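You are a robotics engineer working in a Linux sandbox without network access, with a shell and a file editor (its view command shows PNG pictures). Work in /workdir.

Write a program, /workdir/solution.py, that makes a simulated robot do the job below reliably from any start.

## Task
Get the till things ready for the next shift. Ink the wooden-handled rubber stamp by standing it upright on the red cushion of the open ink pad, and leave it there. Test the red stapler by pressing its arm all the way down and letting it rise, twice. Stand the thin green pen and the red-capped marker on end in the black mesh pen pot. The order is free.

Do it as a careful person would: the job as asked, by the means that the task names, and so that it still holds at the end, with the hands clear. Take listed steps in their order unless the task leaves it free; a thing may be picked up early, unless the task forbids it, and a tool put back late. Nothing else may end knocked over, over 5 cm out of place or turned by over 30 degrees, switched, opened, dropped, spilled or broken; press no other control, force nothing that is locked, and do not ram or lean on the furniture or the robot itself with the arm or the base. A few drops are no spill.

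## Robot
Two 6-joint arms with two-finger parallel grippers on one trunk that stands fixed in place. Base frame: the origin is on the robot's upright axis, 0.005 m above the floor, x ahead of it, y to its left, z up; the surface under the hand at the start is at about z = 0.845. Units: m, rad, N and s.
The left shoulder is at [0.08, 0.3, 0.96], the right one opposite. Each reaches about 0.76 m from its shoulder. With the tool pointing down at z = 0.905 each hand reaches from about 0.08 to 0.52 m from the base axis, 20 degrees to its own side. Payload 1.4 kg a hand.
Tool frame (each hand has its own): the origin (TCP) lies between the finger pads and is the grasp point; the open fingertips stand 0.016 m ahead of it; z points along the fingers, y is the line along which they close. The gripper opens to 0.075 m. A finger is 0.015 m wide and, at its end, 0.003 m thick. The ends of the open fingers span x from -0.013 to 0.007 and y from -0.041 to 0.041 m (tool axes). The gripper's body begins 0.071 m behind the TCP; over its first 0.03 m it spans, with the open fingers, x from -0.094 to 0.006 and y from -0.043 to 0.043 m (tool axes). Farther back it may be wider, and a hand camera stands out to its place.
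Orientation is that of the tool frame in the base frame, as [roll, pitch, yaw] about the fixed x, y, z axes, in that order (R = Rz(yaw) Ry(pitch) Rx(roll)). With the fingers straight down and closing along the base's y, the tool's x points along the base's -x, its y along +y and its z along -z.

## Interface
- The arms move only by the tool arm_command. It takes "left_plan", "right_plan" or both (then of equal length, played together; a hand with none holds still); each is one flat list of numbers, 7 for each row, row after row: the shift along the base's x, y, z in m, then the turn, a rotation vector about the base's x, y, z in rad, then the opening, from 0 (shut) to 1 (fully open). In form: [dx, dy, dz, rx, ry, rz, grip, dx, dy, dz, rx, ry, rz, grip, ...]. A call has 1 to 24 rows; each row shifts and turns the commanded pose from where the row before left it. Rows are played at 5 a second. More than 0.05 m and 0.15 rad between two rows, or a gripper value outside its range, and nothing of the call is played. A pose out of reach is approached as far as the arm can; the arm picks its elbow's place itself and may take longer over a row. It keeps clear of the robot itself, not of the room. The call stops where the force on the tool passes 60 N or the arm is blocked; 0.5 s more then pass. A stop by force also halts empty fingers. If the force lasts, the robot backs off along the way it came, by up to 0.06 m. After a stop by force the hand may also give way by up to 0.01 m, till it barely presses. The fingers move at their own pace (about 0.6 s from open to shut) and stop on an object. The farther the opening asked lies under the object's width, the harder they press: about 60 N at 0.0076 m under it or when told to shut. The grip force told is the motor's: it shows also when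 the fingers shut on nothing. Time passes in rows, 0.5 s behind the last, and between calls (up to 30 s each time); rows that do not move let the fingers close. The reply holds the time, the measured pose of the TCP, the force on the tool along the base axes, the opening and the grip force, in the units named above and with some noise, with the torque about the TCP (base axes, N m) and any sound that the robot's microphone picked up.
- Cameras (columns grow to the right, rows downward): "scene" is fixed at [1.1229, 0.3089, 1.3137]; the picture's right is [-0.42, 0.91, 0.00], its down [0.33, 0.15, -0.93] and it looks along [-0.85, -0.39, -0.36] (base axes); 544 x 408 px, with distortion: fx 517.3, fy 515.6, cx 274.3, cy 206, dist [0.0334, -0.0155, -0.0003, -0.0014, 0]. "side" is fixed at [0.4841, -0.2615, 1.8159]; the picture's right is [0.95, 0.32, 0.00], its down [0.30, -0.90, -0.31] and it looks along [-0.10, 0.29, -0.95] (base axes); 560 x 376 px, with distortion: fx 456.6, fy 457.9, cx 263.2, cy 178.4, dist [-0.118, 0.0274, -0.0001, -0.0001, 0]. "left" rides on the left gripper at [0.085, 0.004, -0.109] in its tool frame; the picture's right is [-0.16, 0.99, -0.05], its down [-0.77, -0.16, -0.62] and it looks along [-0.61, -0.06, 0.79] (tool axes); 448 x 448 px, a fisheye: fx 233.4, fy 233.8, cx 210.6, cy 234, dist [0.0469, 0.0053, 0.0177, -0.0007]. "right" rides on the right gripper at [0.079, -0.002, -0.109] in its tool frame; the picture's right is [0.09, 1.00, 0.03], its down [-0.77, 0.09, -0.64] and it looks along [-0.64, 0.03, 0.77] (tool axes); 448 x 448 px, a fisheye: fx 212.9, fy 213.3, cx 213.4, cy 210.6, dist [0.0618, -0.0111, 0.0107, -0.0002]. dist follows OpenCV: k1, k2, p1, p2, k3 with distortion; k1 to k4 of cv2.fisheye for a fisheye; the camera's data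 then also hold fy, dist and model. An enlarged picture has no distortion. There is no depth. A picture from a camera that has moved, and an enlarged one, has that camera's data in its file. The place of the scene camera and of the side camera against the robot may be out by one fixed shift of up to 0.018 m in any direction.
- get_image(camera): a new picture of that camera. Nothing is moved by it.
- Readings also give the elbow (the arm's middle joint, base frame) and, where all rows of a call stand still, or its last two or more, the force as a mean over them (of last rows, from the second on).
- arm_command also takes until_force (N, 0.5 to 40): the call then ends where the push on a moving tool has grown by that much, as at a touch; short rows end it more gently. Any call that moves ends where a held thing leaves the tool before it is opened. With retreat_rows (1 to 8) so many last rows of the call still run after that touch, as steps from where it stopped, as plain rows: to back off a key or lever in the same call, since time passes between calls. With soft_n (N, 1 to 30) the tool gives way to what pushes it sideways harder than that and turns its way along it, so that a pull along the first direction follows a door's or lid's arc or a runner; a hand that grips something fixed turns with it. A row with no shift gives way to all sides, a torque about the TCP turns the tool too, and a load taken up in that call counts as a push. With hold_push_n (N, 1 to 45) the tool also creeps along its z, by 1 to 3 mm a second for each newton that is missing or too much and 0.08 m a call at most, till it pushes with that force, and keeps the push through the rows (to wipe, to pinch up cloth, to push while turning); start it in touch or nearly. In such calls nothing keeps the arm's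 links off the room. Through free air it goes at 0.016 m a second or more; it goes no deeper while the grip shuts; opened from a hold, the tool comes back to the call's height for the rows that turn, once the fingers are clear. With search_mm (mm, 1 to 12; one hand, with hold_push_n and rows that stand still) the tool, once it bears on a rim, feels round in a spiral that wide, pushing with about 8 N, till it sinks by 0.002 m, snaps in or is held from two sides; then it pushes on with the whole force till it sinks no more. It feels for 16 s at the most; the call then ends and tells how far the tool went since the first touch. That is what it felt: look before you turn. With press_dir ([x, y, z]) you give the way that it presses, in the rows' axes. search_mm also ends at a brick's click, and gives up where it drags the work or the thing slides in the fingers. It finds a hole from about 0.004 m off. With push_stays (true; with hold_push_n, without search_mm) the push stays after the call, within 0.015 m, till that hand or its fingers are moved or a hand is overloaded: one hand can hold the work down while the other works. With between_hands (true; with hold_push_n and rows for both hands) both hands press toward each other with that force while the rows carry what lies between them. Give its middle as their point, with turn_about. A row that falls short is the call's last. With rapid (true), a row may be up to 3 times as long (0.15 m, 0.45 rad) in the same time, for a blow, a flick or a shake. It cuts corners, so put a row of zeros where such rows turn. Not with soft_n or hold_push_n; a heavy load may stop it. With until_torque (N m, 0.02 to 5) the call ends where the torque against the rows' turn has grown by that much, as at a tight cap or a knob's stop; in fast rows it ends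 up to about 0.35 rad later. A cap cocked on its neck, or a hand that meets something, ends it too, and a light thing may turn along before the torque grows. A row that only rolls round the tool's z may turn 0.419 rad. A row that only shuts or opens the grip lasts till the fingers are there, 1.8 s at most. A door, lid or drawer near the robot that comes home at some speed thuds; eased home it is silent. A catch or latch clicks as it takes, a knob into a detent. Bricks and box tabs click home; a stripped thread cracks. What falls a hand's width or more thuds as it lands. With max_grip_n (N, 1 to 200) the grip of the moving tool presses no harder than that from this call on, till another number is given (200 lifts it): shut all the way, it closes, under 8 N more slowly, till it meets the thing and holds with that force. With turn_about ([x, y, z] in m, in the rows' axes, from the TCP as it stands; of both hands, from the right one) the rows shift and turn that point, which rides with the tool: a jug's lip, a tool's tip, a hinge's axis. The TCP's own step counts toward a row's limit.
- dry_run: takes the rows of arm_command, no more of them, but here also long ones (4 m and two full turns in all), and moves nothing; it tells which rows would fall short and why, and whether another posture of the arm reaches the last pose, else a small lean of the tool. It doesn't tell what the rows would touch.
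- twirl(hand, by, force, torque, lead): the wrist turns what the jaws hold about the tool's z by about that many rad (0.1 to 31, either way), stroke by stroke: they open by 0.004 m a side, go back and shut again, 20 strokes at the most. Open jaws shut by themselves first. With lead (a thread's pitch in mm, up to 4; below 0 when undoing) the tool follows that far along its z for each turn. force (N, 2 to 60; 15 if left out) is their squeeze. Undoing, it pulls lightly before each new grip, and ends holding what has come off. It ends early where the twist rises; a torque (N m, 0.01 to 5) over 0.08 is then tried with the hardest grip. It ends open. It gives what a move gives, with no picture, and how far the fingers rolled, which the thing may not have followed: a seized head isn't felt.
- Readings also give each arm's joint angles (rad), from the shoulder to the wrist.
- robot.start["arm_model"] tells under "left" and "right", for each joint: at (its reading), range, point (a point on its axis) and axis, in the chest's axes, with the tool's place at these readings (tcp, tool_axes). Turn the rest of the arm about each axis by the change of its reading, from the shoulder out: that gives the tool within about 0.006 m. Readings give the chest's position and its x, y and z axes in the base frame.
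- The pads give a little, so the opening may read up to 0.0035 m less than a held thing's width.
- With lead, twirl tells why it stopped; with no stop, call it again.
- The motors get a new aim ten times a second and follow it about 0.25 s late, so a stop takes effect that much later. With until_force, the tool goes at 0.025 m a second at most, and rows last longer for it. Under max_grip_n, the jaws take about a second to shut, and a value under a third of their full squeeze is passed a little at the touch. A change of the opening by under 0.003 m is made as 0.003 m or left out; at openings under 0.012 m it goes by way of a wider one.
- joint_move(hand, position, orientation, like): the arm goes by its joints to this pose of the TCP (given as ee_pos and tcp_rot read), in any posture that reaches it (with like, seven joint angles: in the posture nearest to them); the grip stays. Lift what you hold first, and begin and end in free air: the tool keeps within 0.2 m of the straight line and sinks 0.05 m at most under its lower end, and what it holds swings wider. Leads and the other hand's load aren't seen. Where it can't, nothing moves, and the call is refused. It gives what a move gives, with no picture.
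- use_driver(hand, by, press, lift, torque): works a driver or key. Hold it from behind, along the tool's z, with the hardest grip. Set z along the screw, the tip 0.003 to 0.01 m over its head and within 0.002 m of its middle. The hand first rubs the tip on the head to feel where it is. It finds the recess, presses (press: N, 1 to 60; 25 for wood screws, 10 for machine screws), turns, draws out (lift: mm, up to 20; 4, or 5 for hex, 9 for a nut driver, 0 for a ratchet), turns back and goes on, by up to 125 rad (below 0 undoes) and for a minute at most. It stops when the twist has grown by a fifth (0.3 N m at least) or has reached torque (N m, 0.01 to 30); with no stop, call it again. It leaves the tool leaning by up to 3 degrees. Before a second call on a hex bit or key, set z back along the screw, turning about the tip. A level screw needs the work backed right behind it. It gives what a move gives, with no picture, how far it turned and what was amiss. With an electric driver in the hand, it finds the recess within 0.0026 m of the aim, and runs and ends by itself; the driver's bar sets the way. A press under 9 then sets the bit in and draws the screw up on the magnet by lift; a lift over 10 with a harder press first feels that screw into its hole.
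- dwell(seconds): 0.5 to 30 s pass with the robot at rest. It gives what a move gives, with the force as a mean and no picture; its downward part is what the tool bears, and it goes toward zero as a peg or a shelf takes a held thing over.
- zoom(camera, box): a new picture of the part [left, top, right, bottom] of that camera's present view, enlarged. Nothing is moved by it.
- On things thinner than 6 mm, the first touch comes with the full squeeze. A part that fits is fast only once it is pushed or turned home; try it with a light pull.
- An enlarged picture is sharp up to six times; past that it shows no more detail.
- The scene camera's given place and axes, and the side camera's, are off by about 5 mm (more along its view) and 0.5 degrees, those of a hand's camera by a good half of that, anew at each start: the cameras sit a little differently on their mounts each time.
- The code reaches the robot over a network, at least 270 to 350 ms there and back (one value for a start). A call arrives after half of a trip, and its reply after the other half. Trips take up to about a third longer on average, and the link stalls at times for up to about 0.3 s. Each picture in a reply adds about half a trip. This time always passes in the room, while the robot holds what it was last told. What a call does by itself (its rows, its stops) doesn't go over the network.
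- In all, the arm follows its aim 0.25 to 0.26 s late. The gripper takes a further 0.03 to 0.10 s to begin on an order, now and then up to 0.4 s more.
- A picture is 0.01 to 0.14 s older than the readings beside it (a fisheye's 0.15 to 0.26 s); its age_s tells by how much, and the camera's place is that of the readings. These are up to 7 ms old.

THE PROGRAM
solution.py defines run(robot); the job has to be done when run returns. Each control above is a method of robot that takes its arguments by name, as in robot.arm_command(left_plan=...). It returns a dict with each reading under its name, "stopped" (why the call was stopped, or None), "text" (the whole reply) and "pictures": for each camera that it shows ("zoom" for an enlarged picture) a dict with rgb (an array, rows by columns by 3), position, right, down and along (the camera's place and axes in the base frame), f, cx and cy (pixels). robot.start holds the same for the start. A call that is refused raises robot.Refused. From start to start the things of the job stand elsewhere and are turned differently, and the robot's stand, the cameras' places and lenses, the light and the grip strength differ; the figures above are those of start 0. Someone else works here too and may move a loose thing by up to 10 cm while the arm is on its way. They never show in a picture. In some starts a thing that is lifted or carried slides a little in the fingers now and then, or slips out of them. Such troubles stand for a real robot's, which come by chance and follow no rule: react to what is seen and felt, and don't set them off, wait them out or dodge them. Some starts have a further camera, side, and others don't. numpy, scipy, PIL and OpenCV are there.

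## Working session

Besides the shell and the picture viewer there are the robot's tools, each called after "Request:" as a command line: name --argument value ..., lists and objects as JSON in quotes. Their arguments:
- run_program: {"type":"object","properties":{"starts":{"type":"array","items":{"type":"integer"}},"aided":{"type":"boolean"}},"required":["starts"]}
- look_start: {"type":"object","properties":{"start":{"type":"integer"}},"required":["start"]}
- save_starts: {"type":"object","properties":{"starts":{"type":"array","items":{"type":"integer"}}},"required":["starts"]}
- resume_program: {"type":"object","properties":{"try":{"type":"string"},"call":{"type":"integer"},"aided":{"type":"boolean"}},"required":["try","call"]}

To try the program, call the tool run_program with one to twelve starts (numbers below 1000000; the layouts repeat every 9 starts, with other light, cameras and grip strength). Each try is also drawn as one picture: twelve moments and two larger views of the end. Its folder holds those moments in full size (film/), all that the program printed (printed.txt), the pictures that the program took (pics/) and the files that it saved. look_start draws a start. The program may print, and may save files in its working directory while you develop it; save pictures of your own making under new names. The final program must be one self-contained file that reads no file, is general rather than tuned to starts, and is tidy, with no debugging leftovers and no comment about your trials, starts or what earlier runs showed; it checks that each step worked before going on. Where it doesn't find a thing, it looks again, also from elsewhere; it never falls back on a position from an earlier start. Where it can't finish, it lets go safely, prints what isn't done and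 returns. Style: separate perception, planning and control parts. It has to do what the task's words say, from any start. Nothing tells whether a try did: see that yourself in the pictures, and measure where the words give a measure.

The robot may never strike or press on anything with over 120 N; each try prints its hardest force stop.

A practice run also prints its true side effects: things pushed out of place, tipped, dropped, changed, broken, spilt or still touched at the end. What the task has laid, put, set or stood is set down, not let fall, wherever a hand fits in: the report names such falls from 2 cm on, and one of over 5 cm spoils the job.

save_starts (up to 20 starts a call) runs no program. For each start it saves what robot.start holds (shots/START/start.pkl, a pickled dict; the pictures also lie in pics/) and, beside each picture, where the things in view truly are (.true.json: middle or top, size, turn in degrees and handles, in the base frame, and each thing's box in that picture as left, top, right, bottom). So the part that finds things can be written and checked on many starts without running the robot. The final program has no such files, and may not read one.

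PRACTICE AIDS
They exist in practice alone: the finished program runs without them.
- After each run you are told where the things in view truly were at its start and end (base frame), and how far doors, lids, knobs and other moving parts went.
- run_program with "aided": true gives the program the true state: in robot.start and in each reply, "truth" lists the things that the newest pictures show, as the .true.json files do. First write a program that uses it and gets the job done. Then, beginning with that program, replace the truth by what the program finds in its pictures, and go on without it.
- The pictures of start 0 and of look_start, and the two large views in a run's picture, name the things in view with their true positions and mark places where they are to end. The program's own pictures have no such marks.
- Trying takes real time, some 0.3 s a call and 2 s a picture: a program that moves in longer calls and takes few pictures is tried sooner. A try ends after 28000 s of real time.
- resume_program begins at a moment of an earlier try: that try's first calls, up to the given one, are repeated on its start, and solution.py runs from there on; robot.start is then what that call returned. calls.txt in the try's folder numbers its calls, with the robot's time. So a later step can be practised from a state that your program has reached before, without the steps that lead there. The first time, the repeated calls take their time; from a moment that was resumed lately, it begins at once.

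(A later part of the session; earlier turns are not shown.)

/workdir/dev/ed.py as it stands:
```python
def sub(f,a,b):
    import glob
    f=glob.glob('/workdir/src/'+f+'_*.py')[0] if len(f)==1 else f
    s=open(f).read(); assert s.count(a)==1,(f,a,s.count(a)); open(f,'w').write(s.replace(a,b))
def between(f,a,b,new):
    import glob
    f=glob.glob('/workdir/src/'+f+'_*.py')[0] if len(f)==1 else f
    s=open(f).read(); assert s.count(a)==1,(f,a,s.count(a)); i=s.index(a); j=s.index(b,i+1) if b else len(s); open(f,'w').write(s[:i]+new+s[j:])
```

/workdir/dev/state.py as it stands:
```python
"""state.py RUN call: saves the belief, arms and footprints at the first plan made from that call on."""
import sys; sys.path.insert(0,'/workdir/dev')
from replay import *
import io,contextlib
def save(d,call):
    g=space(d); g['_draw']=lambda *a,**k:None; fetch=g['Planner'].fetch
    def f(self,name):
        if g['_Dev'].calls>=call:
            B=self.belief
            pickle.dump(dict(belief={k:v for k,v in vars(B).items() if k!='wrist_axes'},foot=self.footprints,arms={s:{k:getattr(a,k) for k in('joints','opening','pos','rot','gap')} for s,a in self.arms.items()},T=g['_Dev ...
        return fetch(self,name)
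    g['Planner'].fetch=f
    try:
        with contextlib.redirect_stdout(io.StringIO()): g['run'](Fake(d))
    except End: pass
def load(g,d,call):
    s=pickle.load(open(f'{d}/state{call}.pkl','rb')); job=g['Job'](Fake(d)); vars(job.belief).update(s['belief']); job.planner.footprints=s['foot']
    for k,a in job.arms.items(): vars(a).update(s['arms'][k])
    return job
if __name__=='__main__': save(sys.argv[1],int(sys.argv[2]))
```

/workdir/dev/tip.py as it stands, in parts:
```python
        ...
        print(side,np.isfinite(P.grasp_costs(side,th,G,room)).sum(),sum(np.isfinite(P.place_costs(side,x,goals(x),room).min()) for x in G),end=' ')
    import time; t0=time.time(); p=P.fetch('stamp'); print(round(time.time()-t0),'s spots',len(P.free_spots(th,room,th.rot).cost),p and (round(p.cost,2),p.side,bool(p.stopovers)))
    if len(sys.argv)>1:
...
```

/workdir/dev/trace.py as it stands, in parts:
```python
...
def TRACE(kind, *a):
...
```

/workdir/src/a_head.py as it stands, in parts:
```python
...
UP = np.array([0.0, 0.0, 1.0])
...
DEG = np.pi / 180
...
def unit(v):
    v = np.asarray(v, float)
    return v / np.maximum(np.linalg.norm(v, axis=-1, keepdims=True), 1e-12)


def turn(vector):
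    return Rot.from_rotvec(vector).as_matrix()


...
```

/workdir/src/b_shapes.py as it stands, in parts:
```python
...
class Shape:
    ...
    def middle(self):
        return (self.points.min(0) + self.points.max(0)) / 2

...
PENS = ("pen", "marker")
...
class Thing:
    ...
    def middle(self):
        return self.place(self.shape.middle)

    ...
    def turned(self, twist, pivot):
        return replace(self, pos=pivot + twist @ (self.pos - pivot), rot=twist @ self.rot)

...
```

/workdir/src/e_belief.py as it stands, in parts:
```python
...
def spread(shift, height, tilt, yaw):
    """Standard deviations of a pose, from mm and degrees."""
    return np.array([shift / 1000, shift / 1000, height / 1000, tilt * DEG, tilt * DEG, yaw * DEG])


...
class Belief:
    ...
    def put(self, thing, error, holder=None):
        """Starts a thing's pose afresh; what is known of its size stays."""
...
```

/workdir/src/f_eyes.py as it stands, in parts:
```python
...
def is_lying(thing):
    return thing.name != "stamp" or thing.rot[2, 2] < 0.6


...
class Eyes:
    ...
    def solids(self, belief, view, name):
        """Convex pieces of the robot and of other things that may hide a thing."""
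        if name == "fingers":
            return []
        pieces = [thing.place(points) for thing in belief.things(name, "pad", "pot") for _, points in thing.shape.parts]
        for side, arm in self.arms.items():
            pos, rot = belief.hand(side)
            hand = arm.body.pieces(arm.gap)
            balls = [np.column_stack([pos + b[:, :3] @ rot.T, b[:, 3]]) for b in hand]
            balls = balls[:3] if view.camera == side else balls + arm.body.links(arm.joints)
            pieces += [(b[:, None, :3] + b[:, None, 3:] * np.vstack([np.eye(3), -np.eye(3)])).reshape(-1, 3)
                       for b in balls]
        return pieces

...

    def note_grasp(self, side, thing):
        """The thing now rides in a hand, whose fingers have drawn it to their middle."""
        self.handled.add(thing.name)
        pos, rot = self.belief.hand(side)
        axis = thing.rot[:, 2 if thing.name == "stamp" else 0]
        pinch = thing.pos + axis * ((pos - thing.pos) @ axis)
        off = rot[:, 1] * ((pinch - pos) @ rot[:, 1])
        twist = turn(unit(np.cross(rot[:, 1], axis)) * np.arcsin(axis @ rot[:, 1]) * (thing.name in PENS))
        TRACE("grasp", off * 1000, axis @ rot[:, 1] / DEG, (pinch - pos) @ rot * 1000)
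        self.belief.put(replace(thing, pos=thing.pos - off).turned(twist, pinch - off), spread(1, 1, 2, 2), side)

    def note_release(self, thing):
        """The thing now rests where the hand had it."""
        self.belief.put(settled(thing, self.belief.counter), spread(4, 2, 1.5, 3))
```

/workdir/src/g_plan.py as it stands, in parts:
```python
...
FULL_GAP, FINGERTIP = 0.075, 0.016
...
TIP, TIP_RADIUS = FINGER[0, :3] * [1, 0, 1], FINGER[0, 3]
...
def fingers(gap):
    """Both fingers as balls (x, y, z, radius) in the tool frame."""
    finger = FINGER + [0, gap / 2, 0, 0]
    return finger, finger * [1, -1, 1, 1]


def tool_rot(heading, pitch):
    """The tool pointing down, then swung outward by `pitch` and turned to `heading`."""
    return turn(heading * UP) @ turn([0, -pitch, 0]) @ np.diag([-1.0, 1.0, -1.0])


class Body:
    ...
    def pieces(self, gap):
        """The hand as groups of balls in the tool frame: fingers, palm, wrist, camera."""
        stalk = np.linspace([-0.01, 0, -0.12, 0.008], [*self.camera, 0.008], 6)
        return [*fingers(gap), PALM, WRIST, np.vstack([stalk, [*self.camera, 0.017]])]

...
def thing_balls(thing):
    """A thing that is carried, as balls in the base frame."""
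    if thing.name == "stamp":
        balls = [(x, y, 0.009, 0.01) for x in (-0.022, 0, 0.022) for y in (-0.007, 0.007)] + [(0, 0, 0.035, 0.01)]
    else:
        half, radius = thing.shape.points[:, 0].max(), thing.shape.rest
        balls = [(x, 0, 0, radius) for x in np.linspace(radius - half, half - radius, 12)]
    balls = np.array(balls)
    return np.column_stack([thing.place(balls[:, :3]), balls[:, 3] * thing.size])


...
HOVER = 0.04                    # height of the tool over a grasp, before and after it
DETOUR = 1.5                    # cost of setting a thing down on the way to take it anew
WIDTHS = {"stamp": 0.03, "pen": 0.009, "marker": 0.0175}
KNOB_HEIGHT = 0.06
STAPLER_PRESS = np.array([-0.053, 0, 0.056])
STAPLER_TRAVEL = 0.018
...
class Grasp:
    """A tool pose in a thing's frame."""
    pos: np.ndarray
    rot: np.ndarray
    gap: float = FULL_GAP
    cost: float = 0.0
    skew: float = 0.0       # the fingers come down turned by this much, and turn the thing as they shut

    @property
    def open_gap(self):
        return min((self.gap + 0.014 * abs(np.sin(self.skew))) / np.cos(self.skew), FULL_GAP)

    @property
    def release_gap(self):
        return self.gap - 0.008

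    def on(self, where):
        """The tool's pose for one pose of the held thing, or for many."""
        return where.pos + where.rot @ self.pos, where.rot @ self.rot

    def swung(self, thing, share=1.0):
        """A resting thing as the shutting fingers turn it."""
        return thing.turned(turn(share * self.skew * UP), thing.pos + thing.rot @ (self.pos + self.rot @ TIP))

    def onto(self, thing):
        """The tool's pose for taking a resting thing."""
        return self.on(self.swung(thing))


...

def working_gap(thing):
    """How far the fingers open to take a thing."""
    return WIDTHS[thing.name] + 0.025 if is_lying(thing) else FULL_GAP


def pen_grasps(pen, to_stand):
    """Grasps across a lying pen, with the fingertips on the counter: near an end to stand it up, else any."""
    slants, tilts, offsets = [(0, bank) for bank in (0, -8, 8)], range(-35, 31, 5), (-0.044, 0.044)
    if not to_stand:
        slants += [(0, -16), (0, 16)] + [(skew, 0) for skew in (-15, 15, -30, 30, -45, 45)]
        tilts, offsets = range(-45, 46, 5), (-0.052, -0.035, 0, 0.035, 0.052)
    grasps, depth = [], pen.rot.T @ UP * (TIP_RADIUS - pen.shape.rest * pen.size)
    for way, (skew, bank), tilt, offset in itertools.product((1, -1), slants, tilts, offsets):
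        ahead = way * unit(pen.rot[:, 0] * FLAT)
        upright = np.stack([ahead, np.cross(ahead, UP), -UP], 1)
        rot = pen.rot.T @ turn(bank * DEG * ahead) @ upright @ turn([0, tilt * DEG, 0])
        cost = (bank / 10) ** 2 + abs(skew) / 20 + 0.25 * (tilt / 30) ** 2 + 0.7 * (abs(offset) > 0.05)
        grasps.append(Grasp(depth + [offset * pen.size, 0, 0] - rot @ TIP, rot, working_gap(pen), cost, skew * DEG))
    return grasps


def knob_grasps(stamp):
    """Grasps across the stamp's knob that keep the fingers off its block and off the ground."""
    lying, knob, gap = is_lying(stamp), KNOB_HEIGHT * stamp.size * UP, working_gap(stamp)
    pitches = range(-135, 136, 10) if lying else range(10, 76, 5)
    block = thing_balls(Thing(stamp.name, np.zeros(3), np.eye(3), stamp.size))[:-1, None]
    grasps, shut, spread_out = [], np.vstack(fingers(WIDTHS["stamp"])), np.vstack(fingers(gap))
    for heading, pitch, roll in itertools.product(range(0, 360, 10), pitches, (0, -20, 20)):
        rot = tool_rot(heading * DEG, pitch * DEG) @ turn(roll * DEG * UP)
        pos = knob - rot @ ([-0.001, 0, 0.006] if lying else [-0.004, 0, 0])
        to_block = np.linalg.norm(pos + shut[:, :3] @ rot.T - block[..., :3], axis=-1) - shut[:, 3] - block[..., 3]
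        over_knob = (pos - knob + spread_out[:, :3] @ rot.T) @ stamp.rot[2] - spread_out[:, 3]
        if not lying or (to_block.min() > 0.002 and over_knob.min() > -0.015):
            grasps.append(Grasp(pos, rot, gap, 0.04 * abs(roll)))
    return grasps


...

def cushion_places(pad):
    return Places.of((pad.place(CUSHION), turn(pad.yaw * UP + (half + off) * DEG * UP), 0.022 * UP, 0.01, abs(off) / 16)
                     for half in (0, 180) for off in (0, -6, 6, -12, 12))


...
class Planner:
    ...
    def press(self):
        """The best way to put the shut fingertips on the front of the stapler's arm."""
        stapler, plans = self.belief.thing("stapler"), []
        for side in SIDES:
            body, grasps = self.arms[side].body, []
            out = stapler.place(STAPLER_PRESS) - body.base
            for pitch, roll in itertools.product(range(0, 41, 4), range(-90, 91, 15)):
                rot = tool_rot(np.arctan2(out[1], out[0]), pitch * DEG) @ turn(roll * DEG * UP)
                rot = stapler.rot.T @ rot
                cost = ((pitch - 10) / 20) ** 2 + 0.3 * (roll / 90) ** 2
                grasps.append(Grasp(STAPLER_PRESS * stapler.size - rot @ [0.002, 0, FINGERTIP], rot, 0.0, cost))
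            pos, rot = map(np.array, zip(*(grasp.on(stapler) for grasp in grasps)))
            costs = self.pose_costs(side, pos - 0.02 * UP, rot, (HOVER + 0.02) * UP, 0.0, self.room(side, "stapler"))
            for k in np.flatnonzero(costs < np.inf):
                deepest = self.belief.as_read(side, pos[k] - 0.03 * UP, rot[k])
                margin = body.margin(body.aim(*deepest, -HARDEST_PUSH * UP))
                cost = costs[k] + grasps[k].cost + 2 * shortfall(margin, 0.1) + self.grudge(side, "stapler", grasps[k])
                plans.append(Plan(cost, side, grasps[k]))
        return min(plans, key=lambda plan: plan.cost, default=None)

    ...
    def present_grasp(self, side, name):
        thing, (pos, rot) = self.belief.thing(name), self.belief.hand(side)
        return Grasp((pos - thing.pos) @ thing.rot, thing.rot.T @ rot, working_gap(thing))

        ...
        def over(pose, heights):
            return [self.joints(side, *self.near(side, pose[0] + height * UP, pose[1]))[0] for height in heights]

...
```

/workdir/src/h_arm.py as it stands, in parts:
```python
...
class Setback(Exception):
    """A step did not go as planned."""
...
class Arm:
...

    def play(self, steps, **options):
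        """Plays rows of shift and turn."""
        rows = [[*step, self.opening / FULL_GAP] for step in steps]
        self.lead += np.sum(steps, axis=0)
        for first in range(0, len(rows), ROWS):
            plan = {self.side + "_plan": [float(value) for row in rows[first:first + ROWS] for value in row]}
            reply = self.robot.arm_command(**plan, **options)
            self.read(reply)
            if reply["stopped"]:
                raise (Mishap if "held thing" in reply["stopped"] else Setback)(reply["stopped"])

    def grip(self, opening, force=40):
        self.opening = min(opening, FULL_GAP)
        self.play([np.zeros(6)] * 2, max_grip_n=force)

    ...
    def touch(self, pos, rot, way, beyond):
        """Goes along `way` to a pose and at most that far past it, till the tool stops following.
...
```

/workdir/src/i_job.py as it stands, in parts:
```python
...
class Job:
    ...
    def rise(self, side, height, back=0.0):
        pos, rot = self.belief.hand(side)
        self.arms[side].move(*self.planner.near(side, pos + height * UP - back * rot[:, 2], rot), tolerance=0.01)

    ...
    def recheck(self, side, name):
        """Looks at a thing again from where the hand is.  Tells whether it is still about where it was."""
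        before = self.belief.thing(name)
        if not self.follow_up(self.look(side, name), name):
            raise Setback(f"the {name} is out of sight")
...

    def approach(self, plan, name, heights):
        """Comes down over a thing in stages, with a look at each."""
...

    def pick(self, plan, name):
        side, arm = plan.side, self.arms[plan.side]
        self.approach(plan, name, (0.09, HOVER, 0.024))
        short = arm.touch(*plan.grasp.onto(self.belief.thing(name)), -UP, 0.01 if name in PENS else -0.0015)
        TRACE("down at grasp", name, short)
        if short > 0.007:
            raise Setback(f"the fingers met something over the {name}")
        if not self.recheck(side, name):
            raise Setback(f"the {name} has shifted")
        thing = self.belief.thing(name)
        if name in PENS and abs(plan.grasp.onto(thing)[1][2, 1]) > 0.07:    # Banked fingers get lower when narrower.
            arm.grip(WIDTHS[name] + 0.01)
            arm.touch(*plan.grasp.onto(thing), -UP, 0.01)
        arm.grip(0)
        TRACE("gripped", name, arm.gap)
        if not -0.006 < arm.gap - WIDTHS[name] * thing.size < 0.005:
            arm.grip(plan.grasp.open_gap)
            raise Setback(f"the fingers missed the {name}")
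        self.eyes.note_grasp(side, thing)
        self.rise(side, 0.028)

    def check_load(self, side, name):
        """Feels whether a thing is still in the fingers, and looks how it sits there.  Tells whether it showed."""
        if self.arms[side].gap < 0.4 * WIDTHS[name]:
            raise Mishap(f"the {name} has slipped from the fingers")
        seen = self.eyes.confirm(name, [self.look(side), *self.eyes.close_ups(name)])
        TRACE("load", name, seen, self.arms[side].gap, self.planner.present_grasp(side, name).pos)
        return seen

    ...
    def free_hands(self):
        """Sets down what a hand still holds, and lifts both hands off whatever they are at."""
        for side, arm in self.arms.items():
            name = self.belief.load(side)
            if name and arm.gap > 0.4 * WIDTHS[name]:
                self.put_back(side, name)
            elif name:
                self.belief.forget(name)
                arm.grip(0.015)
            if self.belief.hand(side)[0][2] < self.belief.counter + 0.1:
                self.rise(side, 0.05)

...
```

```bash
cd /workdir/dev; cat > p.py <<'EOF'
from ed import *
between('g','''    gap: float = FULL_GAP
''','''    def on(self, where)''','''    width: float            # of the thing between the fingers
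    cost: float = 0.0
    skew: float = 0.0       # the fingers come down turned by this much, and turn the thing as they shut
    slack: float = 0.025    # how much wider than the thing they open

    @property
    def open_gap(self):
        return min((self.width + self.slack + 0.014 * abs(np.sin(self.skew))) / np.cos(self.skew), FULL_GAP)

    @property
    def release_gap(self):
        return min(self.width + max(0.017, self.width), FULL_GAP)

''')
between('g','def working_gap','def pen_grasps','')
sub('g','''        grasps.append(Grasp(depth + [offset * pen.size, 0, 0] - rot @ TIP, rot, working_gap(pen), cost, skew * DEG))
''','''        pos = depth + [offset * pen.size, 0, 0] - rot @ TIP
        grasps.append(Grasp(pos, rot, PEN_WIDTHS[pen.name] * pen.size, cost, skew * DEG))
''')
between('g','def knob_grasps','def cushion_places','''def knob_holds(pitches):
    """Tool orientations that close across the stamp's handle, each with its cost."""
    return [(tool_rot(heading * DEG, pitch * DEG) @ turn(roll * DEG * UP), 0.04 * abs(roll))
            for heading, pitch, roll in itertools.product(range(0, 360, 10), pitches, (0, -20, 20))]


def tipped_stamp_grasps(stamp):
    """Grasps on the knob or the block of a stamp that has fallen over."""
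    holds = [(KNOB, KNOB_WIDTH, *hold) for hold in knob_holds(range(-135, 136, 10))]
    for (point, axis, width), way, angle in itertools.product(BLOCK_HOLDS, (1, -1), range(0, 360, 8)):
        holds.append((point, width, np.roll(np.diag([way, way, 1]), axis - 1, 0) @ turn([0, angle * DEG, 0]), 0.6))
    body, grasps = thing_balls(stamp)[:, None], []
    for point, width, rot, cost in holds:
        grasp = Grasp(stamp.size * np.array(point) - rot @ [-0.001, 0, 0.007], rot, stamp.size * width, cost)
        shut, wide = (carried(np.vstack(fingers(gap)), *grasp.on(stamp)) for gap in (width + 0.012, grasp.open_gap))
        to_body = np.linalg.norm(shut[:, :3] - body[..., :3], axis=-1) - shut[:, 3] - body[..., 3]
        if to_body.min() > 0 and (wide[:, 2] - wide[:, 3]).min() > (body[..., 2] - body[..., 3]).min() + 0.002:
            grasps.append(grasp)
    return grasps


def grasps_for(thing, to_stand=True):
    if thing.name in PENS:
        return pen_grasps(thing, to_stand)
    if is_lying(thing):
        return tipped_stamp_grasps(thing)
    return [Grasp(KNOB * thing.size - rot @ [-0.004, 0, 0], rot, KNOB_WIDTH * thing.size, cost, slack=FULL_GAP)
            for rot, cost in knob_holds(range(10, 76, 5))]


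''')
sub('g','''WIDTHS = {"stamp": 0.03, "pen": 0.009, "marker": 0.0175}
KNOB_HEIGHT = 0.06
''','''PEN_WIDTHS = {"pen": 0.009, "marker": 0.0175}
KNOB, KNOB_WIDTH = 0.06 * UP, 0.03
# Where the stamp's block can be held: a point in it, the axis along which the fingers close, and its width there.
BLOCK_HOLDS = [((0, 0, 0.01), 0, 0.062), ((-0.02, 0, 0.01), 1, 0.032), ((0.02, 0, 0.01), 1, 0.032),
               *(((x, y, 0.009), 2, 0.017) for x in (-0.023, 0.023) for y in (-0.006, 0.006))]
''')
sub('g','''def tool_rot(heading''','''def carried(balls, pos, rot):
    """Balls that are fixed to the tool, in the base frame."""
    return np.column_stack([pos + balls[:, :3] @ rot.T, balls[:, 3]])


def tool_rot(heading''')
sub('f','''            pos, rot = belief.hand(side)
            hand = arm.body.pieces(arm.gap)
            balls = [np.column_stack([pos + b[:, :3] @ rot.T, b[:, 3]]) for b in hand]
''','''            hand = belief.hand(side)
            balls = [carried(piece, *hand) for piece in arm.body.pieces(arm.gap)]
''')
sub('g','''        balls = [(x, y, 0.009, 0.01) for x in (-0.022, 0, 0.022) for y in (-0.007, 0.007)] + [(0, 0, 0.035, 0.01)]
''','''        balls = [(x, y, 0.009, 0.01) for x in (-0.022, 0, 0.022) for y in (-0.007, 0.007)]
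        balls += [(0, 0, 0.023, 0.009), (0, 0, 0.038, 0.009), (*KNOB, KNOB_WIDTH / 2)]
''')
sub('g','''FINGERTIP], rot, 0.0, cost))''','''FINGERTIP], rot, 0, cost, slack=0))''')
sub('g','''thing.rot.T @ rot, working_gap(thing))''','''thing.rot.T @ rot, self.arms[side].gap + 0.001)''')
between('f','    def note_grasp','    def note_release','''    def note_grasp(self, side, thing, pinch):
        """The thing now rides in a hand, whose fingers have drawn its point `pinch` to their middle."""
        self.handled.add(thing.name)
        pos, rot = self.belief.hand(side)
        closing, axis = rot[:, 1], thing.rot[:, 0]
        off = closing * ((pinch - pos) @ closing)
        TRACE("grasp", off * 1000, axis @ closing / DEG, (pinch - pos) @ rot * 1000)
        if thing.name in PENS:
            thing = thing.turned(turn(unit(np.cross(closing, axis)) * np.arcsin(axis @ closing)), pinch)
        self.belief.put(replace(thing, pos=thing.pos - off), spread(1, 1, 2, 2), side)

''')
between('i','    def pick','    def check_load','''    def pick(self, plan, name):
        side, arm, grasp = plan.side, self.arms[plan.side], plan.grasp
        self.approach(plan, name, (0.09, HOVER, 0.024))
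        short = arm.touch(*grasp.onto(self.belief.thing(name)), -UP, 0.01 if name in PENS else -0.0015)
        TRACE("down at grasp", name, short)
        if short > 0.007:
            raise Setback(f"the fingers met something over the {name}")
        if not self.recheck(side, name):
            raise Setback(f"the {name} has shifted")
        thing = grasp.swung(self.belief.thing(name))
        pos, rot = grasp.on(thing)
        if name in PENS and abs(rot[2, 1]) > 0.07:      # Banked fingers get lower once they are narrower.
            arm.grip(grasp.width + 0.01)
            arm.touch(pos, rot, -UP, 0.01)
        arm.grip(0)
        TRACE("gripped", name, arm.gap)
        if not (arm.holds and -0.006 < arm.gap - grasp.width < 0.005):
            arm.grip(grasp.open_gap)
            raise Setback(f"the fingers missed the {name}")
        self.eyes.note_grasp(side, thing, pos)
        self.rise(side, 0.028)

''')
sub('i','''        if self.arms[side].gap < 0.4 * WIDTHS[name]:''','''        if not self.arms[side].holds:''')
sub('i','''if name and arm.gap > 0.4 * WIDTHS[name]:''','''if name and arm.holds:''')
sub('h','''    def play(self, steps''','''    @property
    def holds(self):
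        """Whether something keeps the fingers from shutting."""
        return self.opening == 0 and self.gap > 0.004

    def play(self, steps''')
sub('/workdir/dev/tip.py',"bool(p.stopovers))","bool(p.stopovers),p.grasp.width.round(3))")
EOF
python p.py; cd ..; grep -n "WIDTHS\|\.gap\b" src/?_*.py | grep -v "arm.gap\|\].gap"; python dev/tip.py | cut -c1-17,100-
```

```text
src/g_plan.py:180:PEN_WIDTHS = {"pen": 0.009, "marker": 0.0175}
src/g_plan.py:268:        grasps.append(Grasp(pos, rot, PEN_WIDTHS[pen.name] * pen.size, cost, skew * DEG))
src/g_plan.py:426:                again = self.pose_costs(side, *grasp.on(spots), HOVER * UP, grasp.gap, room)
src/h_arm.py:35:        self.joints, self.gap, self.force = joints, reply[side + "_finger_gap"], reply[side + "_wrist_force"]
src/h_arm.py:43:        return self.opening == 0 and self.gap > 0.004
runs/017_start33 eft 0 24 right 0 1 Traceback (most recent call last):
  File "/workdir/dev/tip.py", line 10, in <module>
    import time; t0=time.time(); p=P.fetch('stamp'); print(round(time.time()-t0),'s spots',len(P.free_spots(th,room,th.rot).cost),p and (round(p.cost,2),p.side,bool(p.stopovers),p.grasp.width.round(3)))
                                   ~~~~~~~^^^^^^^^^
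  File "/workdir/src/g_plan.py", line 442, in fetch
    spots = Places.join(self.stopovers(thing, turn([roll * DEG, 0, 0])) for roll in rolls)
  File "/workdir/src/g_plan.py", line 241, in join
    return Places(*map(np.concatenate, zip(*(vars(group).values() for group in groups))))
                                       ~~~^^^^^^^^^^^^^^^^^^^^^^^^^^^^^^^^^^^^^^^^^^^^^
  File "/workdir/src/g_plan.py", line 241, in <genexpr>
    return Places(*map(np.concatenate, zip(*(vars(group).values() for group in groups))))
                                                                               ^^^^^^
  File "/workdir/src/g_plan.py", line 442, in <genexpr>
    spots = Places.join(self.stopovers(thing, turn([roll * DEG, 0, 0])) for roll in rolls)
                        ~~~~~~~~~~~~~~^^^^^^^^^^^^^^^^^^^^^^^^^^^^^^^^^
  File "/workdir/src/g_plan.py", line 426, in stopovers
    again = self.pose_costs(side, *grasp.on(spots), HOVER * UP, grasp.gap, room)
                                                                ^^^^^^^^^
AttributeError: 'Grasp' object has no attribute 'gap'
```

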